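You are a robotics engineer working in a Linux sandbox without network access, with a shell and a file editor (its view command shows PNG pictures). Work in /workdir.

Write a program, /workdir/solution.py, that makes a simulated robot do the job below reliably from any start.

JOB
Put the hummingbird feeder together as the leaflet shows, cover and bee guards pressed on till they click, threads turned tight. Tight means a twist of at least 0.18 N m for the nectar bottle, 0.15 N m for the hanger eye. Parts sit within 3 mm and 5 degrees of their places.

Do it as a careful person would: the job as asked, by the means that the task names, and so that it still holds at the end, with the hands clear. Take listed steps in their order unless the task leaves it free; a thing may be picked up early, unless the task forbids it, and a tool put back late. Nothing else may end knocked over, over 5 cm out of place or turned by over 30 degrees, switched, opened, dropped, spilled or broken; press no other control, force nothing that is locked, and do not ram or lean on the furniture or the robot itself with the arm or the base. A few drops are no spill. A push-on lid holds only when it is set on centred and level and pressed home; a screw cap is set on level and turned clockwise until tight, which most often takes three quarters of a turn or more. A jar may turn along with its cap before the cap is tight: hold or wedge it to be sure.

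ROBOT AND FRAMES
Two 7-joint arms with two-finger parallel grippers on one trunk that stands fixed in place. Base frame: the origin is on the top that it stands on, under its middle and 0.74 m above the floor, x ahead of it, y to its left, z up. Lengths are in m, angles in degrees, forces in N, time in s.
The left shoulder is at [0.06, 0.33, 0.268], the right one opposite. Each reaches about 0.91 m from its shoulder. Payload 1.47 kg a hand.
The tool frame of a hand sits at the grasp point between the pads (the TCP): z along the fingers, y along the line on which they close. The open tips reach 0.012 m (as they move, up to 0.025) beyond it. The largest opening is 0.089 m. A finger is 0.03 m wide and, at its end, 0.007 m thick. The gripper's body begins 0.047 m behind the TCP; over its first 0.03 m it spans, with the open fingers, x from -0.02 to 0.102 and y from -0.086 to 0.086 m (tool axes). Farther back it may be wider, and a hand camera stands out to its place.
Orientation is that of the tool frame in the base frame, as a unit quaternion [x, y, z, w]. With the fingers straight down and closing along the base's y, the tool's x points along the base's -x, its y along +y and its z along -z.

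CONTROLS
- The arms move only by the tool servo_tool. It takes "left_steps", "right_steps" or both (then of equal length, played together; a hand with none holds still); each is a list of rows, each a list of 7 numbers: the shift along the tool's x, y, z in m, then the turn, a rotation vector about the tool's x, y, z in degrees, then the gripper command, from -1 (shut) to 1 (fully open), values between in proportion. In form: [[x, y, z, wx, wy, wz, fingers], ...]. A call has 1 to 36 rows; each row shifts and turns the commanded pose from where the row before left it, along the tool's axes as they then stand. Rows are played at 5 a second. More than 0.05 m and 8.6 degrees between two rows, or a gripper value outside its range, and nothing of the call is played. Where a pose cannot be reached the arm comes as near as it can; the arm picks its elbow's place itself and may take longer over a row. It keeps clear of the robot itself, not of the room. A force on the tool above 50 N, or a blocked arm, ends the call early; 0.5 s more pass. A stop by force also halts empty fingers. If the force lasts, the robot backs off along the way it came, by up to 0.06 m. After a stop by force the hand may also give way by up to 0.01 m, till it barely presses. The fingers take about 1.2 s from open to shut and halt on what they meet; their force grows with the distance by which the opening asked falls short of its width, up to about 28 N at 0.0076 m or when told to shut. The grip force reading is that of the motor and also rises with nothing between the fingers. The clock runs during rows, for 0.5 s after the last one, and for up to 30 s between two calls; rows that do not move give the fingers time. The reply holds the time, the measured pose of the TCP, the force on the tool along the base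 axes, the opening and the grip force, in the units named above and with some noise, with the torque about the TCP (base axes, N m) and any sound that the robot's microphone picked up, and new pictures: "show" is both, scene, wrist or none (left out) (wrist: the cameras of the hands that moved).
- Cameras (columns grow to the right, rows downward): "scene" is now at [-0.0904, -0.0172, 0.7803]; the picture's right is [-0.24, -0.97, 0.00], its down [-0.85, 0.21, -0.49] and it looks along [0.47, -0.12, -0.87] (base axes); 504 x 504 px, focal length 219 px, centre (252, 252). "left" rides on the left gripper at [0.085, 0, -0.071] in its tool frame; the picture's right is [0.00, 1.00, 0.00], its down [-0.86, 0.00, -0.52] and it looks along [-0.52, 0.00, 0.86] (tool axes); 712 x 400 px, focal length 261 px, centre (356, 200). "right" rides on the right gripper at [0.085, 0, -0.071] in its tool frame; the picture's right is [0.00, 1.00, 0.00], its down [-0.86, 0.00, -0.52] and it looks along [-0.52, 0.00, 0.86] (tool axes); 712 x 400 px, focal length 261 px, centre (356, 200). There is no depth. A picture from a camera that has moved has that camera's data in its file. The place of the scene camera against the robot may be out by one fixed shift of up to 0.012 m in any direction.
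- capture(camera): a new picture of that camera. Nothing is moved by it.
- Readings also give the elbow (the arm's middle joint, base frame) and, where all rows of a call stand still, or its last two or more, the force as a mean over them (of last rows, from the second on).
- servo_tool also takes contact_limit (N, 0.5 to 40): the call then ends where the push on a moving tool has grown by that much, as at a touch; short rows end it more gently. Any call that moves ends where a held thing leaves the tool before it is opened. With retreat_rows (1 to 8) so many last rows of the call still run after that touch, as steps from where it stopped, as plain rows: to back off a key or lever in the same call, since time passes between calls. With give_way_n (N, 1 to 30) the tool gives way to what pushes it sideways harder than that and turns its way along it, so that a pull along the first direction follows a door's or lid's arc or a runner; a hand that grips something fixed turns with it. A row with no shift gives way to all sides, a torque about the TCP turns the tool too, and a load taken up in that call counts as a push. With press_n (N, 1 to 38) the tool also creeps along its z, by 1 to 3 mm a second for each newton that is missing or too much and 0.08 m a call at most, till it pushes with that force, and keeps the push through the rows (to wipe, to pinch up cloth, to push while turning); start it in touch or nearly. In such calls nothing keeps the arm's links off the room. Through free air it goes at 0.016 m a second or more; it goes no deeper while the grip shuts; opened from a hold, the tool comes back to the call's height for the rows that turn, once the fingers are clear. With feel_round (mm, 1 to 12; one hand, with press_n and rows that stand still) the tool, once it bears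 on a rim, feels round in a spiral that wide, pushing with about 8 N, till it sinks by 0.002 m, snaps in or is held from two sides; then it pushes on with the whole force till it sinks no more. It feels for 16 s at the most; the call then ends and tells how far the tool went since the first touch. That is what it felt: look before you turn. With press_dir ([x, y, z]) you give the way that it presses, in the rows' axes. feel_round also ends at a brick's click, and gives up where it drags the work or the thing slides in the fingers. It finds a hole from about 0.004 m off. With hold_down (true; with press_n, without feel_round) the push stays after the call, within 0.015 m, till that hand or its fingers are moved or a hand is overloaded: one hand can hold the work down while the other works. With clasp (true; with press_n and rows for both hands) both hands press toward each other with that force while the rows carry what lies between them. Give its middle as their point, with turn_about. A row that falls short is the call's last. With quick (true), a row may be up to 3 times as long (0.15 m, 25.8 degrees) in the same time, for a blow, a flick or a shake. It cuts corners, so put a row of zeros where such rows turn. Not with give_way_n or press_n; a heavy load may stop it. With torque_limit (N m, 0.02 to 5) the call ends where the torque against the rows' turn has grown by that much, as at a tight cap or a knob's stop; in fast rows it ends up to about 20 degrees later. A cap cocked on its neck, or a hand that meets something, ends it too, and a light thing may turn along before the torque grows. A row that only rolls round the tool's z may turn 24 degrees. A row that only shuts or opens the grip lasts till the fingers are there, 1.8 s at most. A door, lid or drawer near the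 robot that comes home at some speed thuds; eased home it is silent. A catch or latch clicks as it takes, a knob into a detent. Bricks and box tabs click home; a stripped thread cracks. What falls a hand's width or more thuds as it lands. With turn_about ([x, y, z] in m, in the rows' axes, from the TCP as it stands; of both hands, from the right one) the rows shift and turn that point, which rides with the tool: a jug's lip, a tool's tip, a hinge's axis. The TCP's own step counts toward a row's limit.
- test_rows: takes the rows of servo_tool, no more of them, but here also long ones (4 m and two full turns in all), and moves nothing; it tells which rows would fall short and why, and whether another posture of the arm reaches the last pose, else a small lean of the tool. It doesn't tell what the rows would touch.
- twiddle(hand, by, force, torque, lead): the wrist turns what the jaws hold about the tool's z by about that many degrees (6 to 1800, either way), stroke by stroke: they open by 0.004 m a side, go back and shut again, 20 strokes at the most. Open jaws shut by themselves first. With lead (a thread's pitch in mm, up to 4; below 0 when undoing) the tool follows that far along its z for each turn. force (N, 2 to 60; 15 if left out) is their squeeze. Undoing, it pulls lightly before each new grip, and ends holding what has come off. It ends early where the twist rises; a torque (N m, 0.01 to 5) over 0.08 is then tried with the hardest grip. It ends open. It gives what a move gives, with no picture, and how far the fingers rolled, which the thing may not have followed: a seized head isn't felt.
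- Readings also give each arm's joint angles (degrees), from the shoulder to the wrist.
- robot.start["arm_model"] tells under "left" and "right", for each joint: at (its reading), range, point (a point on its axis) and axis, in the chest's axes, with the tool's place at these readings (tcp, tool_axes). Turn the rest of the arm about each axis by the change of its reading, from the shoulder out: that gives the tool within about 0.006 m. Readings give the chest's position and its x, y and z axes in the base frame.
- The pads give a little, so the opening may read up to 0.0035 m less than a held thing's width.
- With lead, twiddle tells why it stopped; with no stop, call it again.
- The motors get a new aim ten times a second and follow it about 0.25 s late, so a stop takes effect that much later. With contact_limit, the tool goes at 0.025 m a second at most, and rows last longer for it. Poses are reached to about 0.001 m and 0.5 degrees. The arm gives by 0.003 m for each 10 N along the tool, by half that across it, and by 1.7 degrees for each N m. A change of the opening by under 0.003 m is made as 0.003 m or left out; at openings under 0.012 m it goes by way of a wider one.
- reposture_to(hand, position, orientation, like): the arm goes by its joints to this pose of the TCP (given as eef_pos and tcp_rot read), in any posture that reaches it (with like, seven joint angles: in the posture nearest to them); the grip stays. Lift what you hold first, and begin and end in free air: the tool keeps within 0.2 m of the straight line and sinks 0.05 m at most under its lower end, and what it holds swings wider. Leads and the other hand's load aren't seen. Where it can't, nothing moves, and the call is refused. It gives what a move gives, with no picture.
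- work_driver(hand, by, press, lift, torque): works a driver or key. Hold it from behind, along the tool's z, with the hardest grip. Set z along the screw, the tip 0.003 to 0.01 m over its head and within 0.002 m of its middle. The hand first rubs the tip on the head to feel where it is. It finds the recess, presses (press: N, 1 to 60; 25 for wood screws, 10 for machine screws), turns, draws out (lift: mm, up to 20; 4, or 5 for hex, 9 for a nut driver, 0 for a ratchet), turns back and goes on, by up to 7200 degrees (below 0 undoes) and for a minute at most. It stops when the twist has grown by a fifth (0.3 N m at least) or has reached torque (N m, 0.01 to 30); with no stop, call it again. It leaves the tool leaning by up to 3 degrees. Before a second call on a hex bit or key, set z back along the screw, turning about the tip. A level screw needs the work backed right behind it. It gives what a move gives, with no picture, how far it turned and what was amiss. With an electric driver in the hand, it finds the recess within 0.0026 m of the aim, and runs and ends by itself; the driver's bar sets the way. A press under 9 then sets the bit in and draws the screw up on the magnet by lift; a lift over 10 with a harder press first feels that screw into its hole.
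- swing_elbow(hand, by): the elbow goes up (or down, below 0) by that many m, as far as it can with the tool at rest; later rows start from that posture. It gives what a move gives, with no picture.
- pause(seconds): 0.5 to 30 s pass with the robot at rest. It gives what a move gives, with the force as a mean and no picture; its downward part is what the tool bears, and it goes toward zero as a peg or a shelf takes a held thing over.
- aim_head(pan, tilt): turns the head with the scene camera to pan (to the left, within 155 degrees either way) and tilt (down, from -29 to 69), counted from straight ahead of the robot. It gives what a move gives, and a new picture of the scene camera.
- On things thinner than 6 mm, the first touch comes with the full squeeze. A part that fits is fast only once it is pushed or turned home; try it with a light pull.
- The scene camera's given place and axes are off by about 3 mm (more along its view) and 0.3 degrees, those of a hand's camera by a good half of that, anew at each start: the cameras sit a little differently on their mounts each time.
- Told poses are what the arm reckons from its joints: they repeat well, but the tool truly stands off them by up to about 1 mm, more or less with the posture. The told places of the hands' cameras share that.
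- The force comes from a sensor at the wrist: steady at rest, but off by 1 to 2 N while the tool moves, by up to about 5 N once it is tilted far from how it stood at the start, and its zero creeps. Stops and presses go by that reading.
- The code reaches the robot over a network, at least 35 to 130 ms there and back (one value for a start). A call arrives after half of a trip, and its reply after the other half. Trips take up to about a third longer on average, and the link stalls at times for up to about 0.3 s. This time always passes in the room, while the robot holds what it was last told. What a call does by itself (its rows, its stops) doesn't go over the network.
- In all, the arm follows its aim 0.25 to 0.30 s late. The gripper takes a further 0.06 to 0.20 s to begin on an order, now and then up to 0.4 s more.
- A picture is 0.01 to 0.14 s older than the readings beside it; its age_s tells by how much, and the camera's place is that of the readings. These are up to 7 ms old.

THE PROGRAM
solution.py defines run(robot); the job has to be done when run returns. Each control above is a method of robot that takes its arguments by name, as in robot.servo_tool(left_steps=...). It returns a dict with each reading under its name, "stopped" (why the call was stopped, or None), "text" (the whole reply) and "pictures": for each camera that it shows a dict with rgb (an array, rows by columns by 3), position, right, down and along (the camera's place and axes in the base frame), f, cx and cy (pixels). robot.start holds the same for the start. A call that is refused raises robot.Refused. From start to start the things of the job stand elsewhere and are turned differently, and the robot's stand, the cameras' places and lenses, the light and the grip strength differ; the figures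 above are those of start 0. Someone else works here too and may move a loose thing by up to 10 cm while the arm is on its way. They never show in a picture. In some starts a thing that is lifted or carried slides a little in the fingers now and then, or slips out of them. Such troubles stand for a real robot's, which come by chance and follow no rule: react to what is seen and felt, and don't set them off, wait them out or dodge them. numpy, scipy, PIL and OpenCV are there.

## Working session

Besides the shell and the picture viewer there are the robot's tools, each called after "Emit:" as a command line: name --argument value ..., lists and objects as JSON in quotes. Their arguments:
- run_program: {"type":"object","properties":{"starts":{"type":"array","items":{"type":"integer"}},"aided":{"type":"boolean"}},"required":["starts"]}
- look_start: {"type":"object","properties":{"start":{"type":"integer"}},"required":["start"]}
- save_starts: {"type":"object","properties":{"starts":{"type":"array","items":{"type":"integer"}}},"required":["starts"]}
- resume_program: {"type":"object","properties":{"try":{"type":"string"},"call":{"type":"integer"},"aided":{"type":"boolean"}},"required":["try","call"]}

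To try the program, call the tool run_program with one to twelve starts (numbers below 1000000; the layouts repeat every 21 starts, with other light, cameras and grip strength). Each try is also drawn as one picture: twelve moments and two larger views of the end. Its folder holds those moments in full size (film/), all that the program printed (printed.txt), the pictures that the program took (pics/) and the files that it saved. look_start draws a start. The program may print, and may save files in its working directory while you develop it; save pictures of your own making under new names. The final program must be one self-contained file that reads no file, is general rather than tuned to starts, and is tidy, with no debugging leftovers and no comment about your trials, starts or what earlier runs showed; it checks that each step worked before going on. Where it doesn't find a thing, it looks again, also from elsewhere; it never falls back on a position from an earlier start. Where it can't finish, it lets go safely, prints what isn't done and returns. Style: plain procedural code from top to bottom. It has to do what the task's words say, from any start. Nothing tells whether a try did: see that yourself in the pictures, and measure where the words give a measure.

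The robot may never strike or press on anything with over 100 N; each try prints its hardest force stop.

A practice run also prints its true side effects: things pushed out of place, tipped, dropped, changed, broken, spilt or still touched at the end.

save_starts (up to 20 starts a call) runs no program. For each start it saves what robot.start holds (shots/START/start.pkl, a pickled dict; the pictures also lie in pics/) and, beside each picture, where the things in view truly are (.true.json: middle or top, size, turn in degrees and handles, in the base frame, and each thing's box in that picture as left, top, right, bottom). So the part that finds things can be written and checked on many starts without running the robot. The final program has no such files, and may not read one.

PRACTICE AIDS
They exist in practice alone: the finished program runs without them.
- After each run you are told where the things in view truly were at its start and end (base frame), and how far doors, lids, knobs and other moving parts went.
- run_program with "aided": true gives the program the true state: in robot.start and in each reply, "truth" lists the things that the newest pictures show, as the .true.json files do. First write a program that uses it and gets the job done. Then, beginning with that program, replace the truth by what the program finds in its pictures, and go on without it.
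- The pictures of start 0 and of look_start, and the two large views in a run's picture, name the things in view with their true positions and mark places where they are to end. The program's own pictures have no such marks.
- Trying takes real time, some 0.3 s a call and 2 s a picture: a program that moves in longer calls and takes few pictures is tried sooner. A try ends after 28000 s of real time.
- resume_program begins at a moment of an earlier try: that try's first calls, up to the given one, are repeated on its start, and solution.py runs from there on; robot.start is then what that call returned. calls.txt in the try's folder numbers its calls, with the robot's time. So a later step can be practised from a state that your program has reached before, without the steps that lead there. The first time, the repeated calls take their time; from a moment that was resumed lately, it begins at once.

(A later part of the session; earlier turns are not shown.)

Emit:
run_program --starts '[77]' --aided true

```text
start 77: the program ran to its end; ended at 895 s after 613 calls; force stops 0; side effects: none; picture: runs/017_start77/film.png
truly, at the start (base frame, m): feeder basin middle [0.403, -0.203, 0.017], turned -141.0 degrees; perch ring middle [0.569, -0.3, 0.006], turned -44.0 degrees; feeder flower middle [0.63, -0.475, 0.004], turned -162.0 degrees; feeder flower middle [0.598, -0.121, 0.004], turned 19.0 degrees; feeder flower middle [0.461, -0.075, 0.004], turned -94.0 degrees; feeder flower middle [0.671, -0.416, 0.004], turned 112.0 degrees; feeder flower middle [0.707, -0.344, 0.004], turned -99.0 degrees; ant moat middle [0.685, -0.165, 0.007], turned 50.0 degrees; feeder cover middle [0.248, -0.124, 0.018], turned -139.0 degrees; bee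 guard middle [0.514, -0.163, 0.007], turned -121.0 degrees; bee guard middle [0.381, 0.192, 0.007], turned 22.0 degrees; bee guard middle [0.656, -0.064, 0.007], turned -48.0 degrees; nectar bottle middle [0.171, 0.057, 0.026], turned 115.0 degrees; hanger eye middle [0.493, 0.064, 0.011], turned 23.0 degrees; leaflet middle [0.389, -0.526, 0.133], turned 135.0 degrees
truly, at the end (base frame, m): feeder basin middle [0.407, -0.206, 0.017], turned 159.0 degrees; perch ring middle [0.407, -0.206, 0.014], turned -122.0 degrees; feeder flower middle [0.396, -0.25, 0.042], turned -158.0 degrees; feeder flower middle [0.446, -0.23, 0.042], turned 134.0 degrees; feeder flower middle [0.361, -0.209, 0.042], turned -156.0 degrees; feeder flower middle [0.442, -0.177, 0.042], turned 131.0 degrees; feeder flower middle [0.39, -0.163, 0.042], turned -80.0 degrees; ant moat middle [0.406, -0.205, 0.18], turned 41.0 degrees; feeder cover middle [0.407, -0.206, 0.041], turned 166.0 degrees; bee guard middle [0.446, -0.23, 0.053], turned -153.0 degrees; bee guard middle [0.361, -0.209, 0.053], turned 44.0 degrees; bee guard middle [0.442, -0.176, 0.053], turned -57.0 degrees; bee guard middle [0.39, -0.163, 0.053], turned -91.0 degrees; bee guard middle [0.396, -0.25, 0.053], turned 69.0 degrees; nectar bottle middle [0.407, -0.206, 0.113], turned -78.0 degrees; hanger eye middle [0.407, -0.206, 0.204], turned 56.0 degrees
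Setback: the fingers came down on something at the ring.
Setback: the fingers came down on something at the ring.
Setback: the flower is not where it was.
Setback: the feeder cannot be made out.
Setback: the flower needs another grip.
Setback: the feeder cannot be made out.
The feeder is assembled.
t 894.7 calls 613 pics 92 cpu 38
```

```bash
cd /workdir; wc -l src/*.py dev/*.py solution.py; ls runs | tail -5; cat src/build.sh
```

```text
    86 src/00_head.py
   130 src/10_arm.py
    59 src/20_parts.py
   118 src/30_view.py
    79 src/35_room.py
   150 src/40_find.py
   246 src/45_measure.py
   205 src/50_space.py
   241 src/55_grips.py
   238 src/60_move.py
   344 src/70_work.py
    46 dev/base0.py
    20 dev/body.py
    24 dev/data.py
    18 dev/e1.py
    10 dev/e10.py
    45 dev/e2.py
    27 dev/e3.py
    36 dev/e3lib.py
    21 dev/e4.py
    34 dev/e4lib.py
    27 dev/e5.py
    17 dev/e6.py
    24 dev/e7.py
    16 dev/e8.py
    42 dev/e9.py
    66 dev/fing.py
    64 dev/harness.py
    67 dev/kin.py
    17 dev/kin_test.py
    26 dev/load.py
    44 dev/meas.py
    13 dev/mont.py
    11 dev/ortho.py
    33 dev/prof.py
    21 dev/t.py
    16 dev/t_feas.py
    24 dev/t_feas2.py
    22 dev/t_find.py
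    11 dev/t_ik.py
    12 dev/t_mask.py
    20 dev/t_meas.py
     8 dev/t_old.py
    19 dev/t_paper.py
    14 dev/t_room.py
     9 dev/t_show.py
    24 dev/t_why.py
  1960 solution.py
  4804 total
016_start59
016_start60
016_start61
016_start62
017_start77
#!/bin/bash
cd /workdir
if [ "$1" = dev ]; then cat src/[0-9]*.py dev/harness.py $2 > solution.py; else cat src/[0-9]*.py | grep -v '  # dev$' > solution.py; fi
python -m py_compile solution.py && wc -l solution.py
```

```bash
cd /workdir; cat src/00_head.py src/10_arm.py src/20_parts.py src/30_view.py
```

```text
"""Assembles the hummingbird feeder: ring, cover, flowers, bee guards, bottle, ant moat, hanger eye.

Lengths are in metres and angles in radians unless a name or a comment says otherwise. A pose is a 4 x 4 matrix
in the base frame. A part's own frame sits in the middle of its underside, with z up its axis.
"""
from itertools import product
from types import SimpleNamespace

import cv2
import numpy as np
from scipy import ndimage
from scipy.optimize import least_squares
from scipy.spatial.transform import Rotation

HANDS = ('left', 'right')
OTHER = {'left': 'right', 'right': 'left'}
MM = 0.001
DEG = np.pi / 180
UP = np.array([0., 0, 1])
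FIFTH = 72 * DEG

S = SimpleNamespace()


class Setback(Exception):
    """An attempt went wrong and has to be begun again."""


# ---------------------------------------------------------------- poses

def turn_about_axis(axis, angle):
    """Rotation matrices about a coordinate axis (0, 1, 2) for an angle or an array of angles."""
    angle = np.asarray(angle, float)
    i, j = (axis + 1) % 3, (axis + 2) % 3
    R = np.zeros(angle.shape + (3, 3))
    R[..., axis, axis] = 1
    R[..., i, i] = R[..., j, j] = np.cos(angle)
    R[..., j, i] = np.sin(angle)
    R[..., i, j] = -R[..., j, i]
    return R


def pose(position, axes=np.eye(3)):
    T = np.eye(4)
    T[:3, :3], T[:3, 3] = axes, position
    return T


def upright(position, yaw=0.0):
    return pose(position, turn_about_axis(2, yaw))


def shifted(T, by):
    return pose(T[:3, 3] + by, T[:3, :3])


def carried(T, points):
    """Points given in the frame T, in the frame that T is given in."""
    return np.asarray(points) @ T[:3, :3].T + T[:3, 3]


def heading(yaw):
    return np.stack([np.cos(yaw), np.sin(yaw), np.zeros_like(yaw)], -1)


def yaw_of(vector):
    return np.arctan2(vector[1], vector[0])


def wrapped(angle, period=2 * np.pi):
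    return (angle + period / 2) % period - period / 2


def flat_distance(a, b):
    return np.linalg.norm((np.asarray(a) - b)[..., :2], axis=-1)


def tool_axes(yaw, lean=0.0):
    """Fingers down with the camera side toward yaw; a positive lean raises the camera side."""
    return turn_about_axis(2, yaw) @ turn_about_axis(1, -lean) @ np.diag([1., -1, -1])


def circle(radius, z=0.0, n=24):
    return radius * heading(np.arange(n) * 2 * np.pi / n) + z * UP


# ---------------------------------------------------------------- the arms

SHOULDER = {'left': np.array([0.06, 0.33, 0.268]), 'right': np.array([0.06, -0.33, 0.268])}
JOINT_SIGN = {'left': np.array([-1, 1, -1, 1, -1, 1, -1.]), 'right': np.ones(7)}
JOINT_MIN = np.radians([-175, -116, -175, -3, -175, -95, -175])
JOINT_MAX = np.radians([175, 118, 175, 181, 175, 178, 175])
JOINT_AXIS = [2, 1, 2, 1, 2, 1, 2]
JOINT_STEP = np.array([[0, 0, 0], [0, 0, 0], [0, 0, 0], [0.0525, 0, 0.293], [-0.0775, 0, 0.3425], [0, 0, 0],
                       [-0.076, 0, 0.097]])
FLANGE_TO_TCP = 0.1498
TOOL_FLIP = np.diag([-1., -1, 1])
WIDE_OPEN = 0.0888


def link_frames(hand, q):
    """Origins (n, 8, 3) and axes (n, 8, 3, 3) of the seven links and the tool, for postures q (n, 7)."""
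    q = np.atleast_2d(q) * JOINT_SIGN[hand]
    P, R = np.zeros((len(q), 8, 3)), np.zeros((len(q), 8, 3, 3))
    p, r = SHOULDER[hand], np.eye(3)
    for j in range(7):
        p = p + r @ JOINT_STEP[j]
        r = r @ turn_about_axis(JOINT_AXIS[j], q[:, j])
        P[:, j], R[:, j] = p, r
    P[:, 7], R[:, 7] = p + r[:, :, 2] * FLANGE_TO_TCP, r @ TOOL_FLIP
    return P, R


def tool_at(hand, q):
    P, R = link_frames(hand, q)
    return pose(P[0, 7], R[0, 7])


def postures_for(hand, T):
    """The postures that put the tool at T, sampled along the last joint."""
    q7 = np.radians(np.arange(-174, 174.1, 1.5))
    R6 = T[:3, :3] @ TOOL_FLIP @ turn_about_axis(2, -q7)
    wrist = T[:3, 3] - T[:3, 2] * FLANGE_TO_TCP - R6 @ JOINT_STEP[6] - SHOULDER[hand]
    upper, fore = JOINT_STEP[3], JOINT_STEP[4]
    a, b = np.linalg.norm(upper), np.linalg.norm(fore)
    cosine = ((wrist ** 2).sum(axis=1) - a * a - b * b) / (2 * a * b)
    ok = np.abs(cosine) < 1
    q7, R6, wrist = q7[ok], R6[ok], wrist[ok]
    q4 = np.arccos(cosine[ok]) + np.arctan2(upper[0], upper[2]) - np.arctan2(fore[0], fore[2])
    R4 = turn_about_axis(1, q4)
    w5 = np.einsum('nji,j->ni', R4, upper) + fore
    w6 = np.einsum('nji,nj->ni', R6, wrist)
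    sine = -w6[:, 1] / w5[:, 0]
    ok = np.abs(sine) < 1
    found = []
    for q5 in (np.arcsin(sine[ok]), np.pi - np.arcsin(sine[ok])):
        q6 = np.arctan2(w5[ok, 0] * np.cos(q5), w5[ok, 2]) - np.arctan2(w6[ok, 0], w6[ok, 2])
        R3 = R6[ok] @ (R4[ok] @ turn_about_axis(2, q5) @ turn_about_axis(1, q6)).transpose(0, 2, 1)
        for s in (1, -1):
            q2 = s * np.arccos(np.clip(R3[:, 2, 2], -1, 1))
            q1 = np.arctan2(s * R3[:, 1, 2], s * R3[:, 0, 2])
            q3 = np.arctan2(s * R3[:, 2, 1], -s * R3[:, 2, 0])
            found.append(np.column_stack([q1, q2, q3, q4[ok], q5, q6, q7[ok]]))
    q = (np.vstack(found) * JOINT_SIGN[hand] - JOINT_MIN) % (2 * np.pi) + JOINT_MIN
    return q[(q < JOINT_MAX).all(axis=1)]


def tip_reach(opening):
    """How far the fingertips stand beyond the TCP."""
    return np.sqrt(0.055 ** 2 - (opening - 0.0178) ** 2 / 4) - 0.030


def chain(*knots):
    """Spheres (x, y, z, radius) strung along a line through such knots, which are given in mm."""
    knots = np.array(knots, float)
    parts = [knots[:1]]
    for a, b in zip(knots, knots[1:]):
        n = int(np.ceil(np.linalg.norm(b[:3] - a[:3]) / min(a[3], b[3])))
        parts.append(np.linspace(a, b, n + 1)[1:])
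    return np.vstack(parts) * MM


LINK_SPHERES = [
    chain((0, 0, -75, 52), (0, -25, 0, 54), (0, 30, 0, 54)),
    chain((0, 78, -5, 48), (0, 72, 100, 48), (0, 0, 110, 52), (0, 0, 190, 50)),
    chain((5, 5, 235, 50), (52, 25, 293, 50), (52, -30, 293, 50)),
    chain((0, -65, 0, 46), (-70, -60, 60, 44), (-77, -15, 95, 50), (-77, 0, 170, 46)),
    chain((0, 0, -130, 46), (0, 0, -100, 46), (0, -45, -60, 40), (0, -45, 0, 42)),
    chain((0, 15, 0, 46), (-76, 0, -5, 46), (-76, 0, 70, 42)),
]
HAND_SPHERES = np.vstack([chain((0, 0, -135, 40), (0, -22, -104, 38), (0, 22, -104, 38)),
                          chain((0, -40, -68, 23), (0, 40, -68, 23)),
                          chain((40, 0, -110, 14), (68, 0, -90, 14)), chain((83, 0, -76, 26))])
FIXED_SPHERES = np.vstack(
    [chain((0, 0, 15, 48), (0, 0, 70, 42), (-5, 0, 125, 22), (-150, 0, 740, 20)), chain((-130, 0, 820, 70)),
     chain((30, 0, 90, 28), (-65, 0, 80, 32))]
    + [chain((60, y, -12, 66), (60, y, 50, 52), (60, y, 140, 52), (60, y, 268, 66)) for y in (330, -330)]
    + [chain((-15, y, 30, 28)) for y in (330, -330)])


def finger_spheres(opening):
    """Spheres round both fingers and their links, in the tool's frame."""
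    tip, half = tip_reach(opening) / MM, opening / 2 / MM
    one = [(x, half + 3.5, tip - back, 5) for x in (-11, 0, 11) for back in (4, 13)]
    one += [(x, half + 5, tip - 25, 8) for x in (-8, 8)]
    one += [(0, half + 10, tip - 42, 17), (0, 0.75 * half + 30, tip - 68, 22)]
    return np.vstack([one, np.array(one) * [1, -1, 1, 1]]) * MM


def arm_spheres(hand, q, tool_spheres):
    """Centres (n, m, 3), radii (m) and link numbers (m) of an arm's spheres and of those that ride on its tool."""
    P, R = link_frames(hand, q)
    mirror = [1, JOINT_SIGN[hand][0], 1, 1]
    groups = [(j, spheres * mirror) for j, spheres in enumerate(LINK_SPHERES)] + [(7, tool_spheres)]
    centres = [P[:, j, None] + spheres[:, :3] @ R[:, j].transpose(0, 2, 1) for j, spheres in groups]
    return (np.concatenate(centres, axis=1), np.concatenate([spheres[:, 3] for _, spheres in groups]),
            np.concatenate([np.full(len(spheres), j) for j, spheres in groups]))


def standing_spheres(hand, q):
    centres, radii, _ = arm_spheres(hand, q, np.vstack([HAND_SPHERES, finger_spheres(WIDE_OPEN)]))
    return np.column_stack([centres[0], radii])


def joints(hand):
    return np.radians(S.reading[hand + '_joint angles'])


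def tool(hand):
    return pose(S.reading[hand + '_eef_pos'], Rotation.from_quat(S.reading[hand + '_tcp_rot']).as_matrix())


def opening(hand):
    return S.reading[hand + '_gripper_width']


# ---------------------------------------------------------------- the parts

def solid(*profile):
    """Points round a convex solid of revolution, from (radius, height) pairs in mm."""
    return np.vstack([circle(r, z, 48) for r, z in profile]) * MM


EYE_LOOP = np.vstack([circle(14.5, 0, 24), circle(13, 2, 24), circle(13, -2, 24)])[:, [0, 2, 1]] * MM + 39.5 * MM * UP
RING_HOLE = [solid((61, 6))]
STUD = solid((4, 135), (4, 151))
SOLIDS = {
    'basin': [solid((67, 0), (67, 8.5)), solid((60, 8.5), (60, 32.5), (58.5, 34))],
    'ring': [solid((90.5, 0), (90.5, 8))],
    'cover': [solid((65, 0), (65, 13), (63, 15)), solid((24.6, 15), (24.6, 36))],
    'flower': [solid((14.5, 5), (14.5, 8))],
    'guard': [solid((8, 0), (8, 11), (5.5, 14))],
    'bottle': [solid((18.5, 0), (18.5, 27)), solid((18.5, 27), (26, 43), (26, 83), (26, 127), (19, 135))],
    'moat': [solid((27, 0), (27, 14))],
    'eye': [solid((11, 0), (11, 29.5)), EYE_LOOP],
}
COLOUR = {'basin': 'red', 'ring': 'green', 'cover': 'red', 'flower': 'white', 'guard': 'yellow', 'bottle': 'red',
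          'moat': 'green', 'eye': 'yellow'}
RADIUS = {kind: np.linalg.norm(np.vstack(s)[:, :2], axis=1).max() for kind, s in SOLIDS.items()}
HEIGHT = {kind: np.vstack(s)[:, 2].max() for kind, s in SOLIDS.items()}
LYING_HEIGHT = {'bottle': 26 * MM, 'eye': 11 * MM, 'guard': 8 * MM}
PORT_CIRCLE = 46 * MM
LEAFLET = np.array([0.21, 0.0965, 0.265])
LEAFLET_RIDGE = 0.056


def lying(kind, middle, direction):
    """The pose of a part on its side, with its axis toward the direction and its x axis level."""
    along = heading(direction)
    position = np.r_[middle[:2], LYING_HEIGHT[kind]] - along * HEIGHT[kind] / 2
    return pose(position, np.column_stack([np.cross(UP, along), UP, along]))


def stands(T):
    return T[2, 2] > 0.7


def middle_of(kind, T):
    return carried(T, HEIGHT[kind] / 2 * UP)


def leaflet_faces(T):
    """The faces of the leaflet's wedge as rows (nx, ny, nz, d), with n . p + d below zero inside."""
    length, depth, height = LEAFLET
    faces = [(1, 0, 0, -length), (-1, 0, 0, -length), (0, 0, 1, -height), (0, 1, 0, -depth), (0, -1, 0, -depth),
             (0, -height, depth + LEAFLET_RIDGE, -height * depth), (0, height, depth - LEAFLET_RIDGE, -height * depth)]
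    faces = np.array(faces) / np.linalg.norm(np.array(faces)[:, :3], axis=1)[:, None]
    return faces @ np.linalg.inv(T)


def inside_table(points):
    """How far points lie inside the table's nearest edge."""
    return (S.table[:, 2] - np.asarray(points)[..., :2] @ S.table[:, :2].T).min(axis=-1)


# ---------------------------------------------------------------- pictures

CAMERA_MOUNT = pose([0.085, 0, -0.071], np.array([[0, 1, 0], [-0.85627, 0, -0.51653], [-0.51653, 0, 0.85627]]).T)
MASK_STEP = 4


def project(view, points):
    d = (np.asarray(points) - view.pose[:3, 3]) @ view.pose[:3, :3]
    return view.centre + view.f * d[..., :2] / np.maximum(d[..., 2:], 1e-3)


def rays(view, pixels):
    """Unit vectors through pixels (column, row)."""
    d = (pixels - view.centre) / view.f @ view.pose[:3, :2].T + view.pose[:3, 2]
    return d / np.linalg.norm(d, axis=-1, keepdims=True)


def on_level(view, pixels, z):
    """Where the rays through pixels come down to the height z."""
    d = rays(view, np.asarray(pixels, float))
    return view.pose[:3, 3] + d * (z - view.pose[2, 3]) / np.minimum(d[..., 2:], -1e-3)


def sample(image, pixels, outside=None):
    """An image's values at a two-dimensional array of pixels; beyond its border, outside or else the border's."""
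    pixels = np.clip(pixels, -9, 9999).astype(np.float32)
    border = cv2.BORDER_REPLICATE if outside is None else cv2.BORDER_CONSTANT
    return cv2.remap(image.astype(np.float32, copy=False), pixels, None, cv2.INTER_LINEAR, borderMode=border,
                     borderValue=float(outside or 0))


def level_grid(middle, half, step):
    """A square of points round a middle, at its height; x grows with the row and y with the column."""
    ticks = np.arange(-half, half + step / 2, step)
    x, y = np.meshgrid(ticks, ticks, indexing='ij')
    return np.stack([x, y, 0 * x], -1) + middle


def hits_spheres(origin, directions, spheres):
    to = (spheres[:, :3] - origin).astype(np.float32)
    cone = np.sqrt(np.maximum((to ** 2).sum(axis=1) - spheres[:, 3] ** 2, 0)).astype(np.float32)
    return (directions.astype(np.float32) @ to.T > cone).any(axis=-1)


def hits_faces(origins, directions, faces, margin=0.0):
    """Which rays pass through the convex body with these faces before they reach the table."""
    height = origins @ faces[:, :3].T + faces[:, 3] - margin
    rate = directions @ faces[:, :3].T
    at = -height / np.where(rate == 0, 1e-9, rate)
    enter = np.where(rate < 0, at, 0).max(axis=-1)
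    leave = np.where(rate >= 0, at, 9).min(axis=-1)
    return enter < np.minimum(leave, origins[..., 2] / np.maximum(-directions[..., 2], 1e-3))


def silhouette(view, solids, T, shape=None, corner=(0, 0)):
    """The pixels that convex solids at the pose T cover, in the picture or in a window of it."""
    mask = np.zeros(shape or view.rgb.shape[:2], np.uint8)
    for points in solids:
        points = carried(T, points)
        points = points[(points - view.pose[:3, 3]) @ view.pose[:3, 2] > 0.015]
        if len(points) > 2:
            pixels = np.clip(project(view, points) - corner, -9999, 9999)
            cv2.fillConvexPoly(mask, cv2.convexHull(np.round(pixels * 8).astype(np.int32)), 1, shift=3)
    return mask.astype(bool)


def read_view(camera, picture):
    """A picture with its camera's pose, what the robot hides in it, and its colours relative to the table's."""
    view = SimpleNamespace(camera=camera, f=picture['f'], centre=np.array([picture['cx'], picture['cy']]) - 0.5,
                           rgb=np.asarray(picture['rgb'], np.float32))
    spheres = [FIXED_SPHERES] + [standing_spheres(hand, joints(hand)) for hand in HANDS if hand != camera]
    if camera in HANDS:
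        view.tool = tool(camera)
        view.pose = view.tool @ S.mount[camera]
        centres, radii, _ = arm_spheres(camera, joints(camera), finger_spheres(opening(camera)))
        spheres.append(np.column_stack([centres[0], radii]))
    else:
        view.pose = pose(picture['position'], np.array([picture['right'], picture['down'], picture['along']]).T)
    origin, spheres = view.pose[:3, 3], np.vstack(spheres)
    spheres[:, 3] += np.minimum(0.02 * np.linalg.norm(spheres[:, :3] - origin, axis=1), 0.012)
    spheres = spheres[np.linalg.norm(spheres[:, :3] - origin, axis=1) > spheres[:, 3] + 0.02]
    rows, columns = view.rgb.shape[:2]
    pixels = np.stack(np.meshgrid(np.arange(0, columns, MASK_STEP), np.arange(0, rows, MASK_STEP)), -1) + 1.5
    directions = rays(view, pixels)
    hidden = hits_spheres(origin, directions, spheres)
    if S.leaflet is not None:
        hidden |= hits_faces(origin, directions, leaflet_faces(S.leaflet), 0.012)
    coarse = cv2.resize(view.rgb, hidden.shape[::-1], interpolation=cv2.INTER_AREA)
    greyish = (coarse.min(axis=2) > 40) & (coarse.max(axis=2) < 1.45 * coarse.min(axis=2))
    tabletop = ~hidden & (inside_table(on_level(view, pixels, 0.01)) > 0.003)
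    greys = coarse[greyish & tabletop]
    if len(greys) > 30:
        S.table_colour[camera] = np.median(greys / greys.mean(axis=1)[:, None], axis=0) * np.median(greys)
    view.rgb = view.rgb / S.table_colour[camera].astype(np.float32)
    view.hidden, view.tabletop = (mask.repeat(MASK_STEP, 0).repeat(MASK_STEP, 1) for mask in (hidden, tabletop))
    return view


def strength(view, colour):
    """A mix of the colour channels that is high on things of this colour and low on the table."""
    weights = {'red': (1, -1, 0), 'green': (-1, 1.5, -0.5), 'yellow': (0, 1, -1), 'white': (0, 0, 1)}[colour]
    return view.rgb @ np.array(weights, np.float32)


def colour_mask(view, colour):
    red, green, blue = np.moveaxis(cv2.GaussianBlur(view.rgb, (0, 0), 0.6) + 0.08, 2, 0)
    if colour == 'red':
        return (red > 1.25 * green) & (green < 1.25 * blue + 0.1 * (red - green))
    if colour == 'green':
        return (green > 1.07 * red) & (green > 1.05 * blue)
    if colour == 'yellow':
        return (green > 1.3 * blue) & (red > 0.98 * green) & (red < 2 * green)
    plain = (view.tabletop & (np.abs(red - green) + np.abs(green - blue) < 0.1 * green)).astype(np.float32)
    size = (int(view.f * 0.07 / view.pose[2, 3]) | 1,) * 2
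    ground = cv2.blur(blue * plain, size) / (cv2.blur(plain, size) + 1e-4)
    return (blue > 1.17 * ground) & (blue > 0.8) & (red < 1.2 * blue) & (ground > 0)
```

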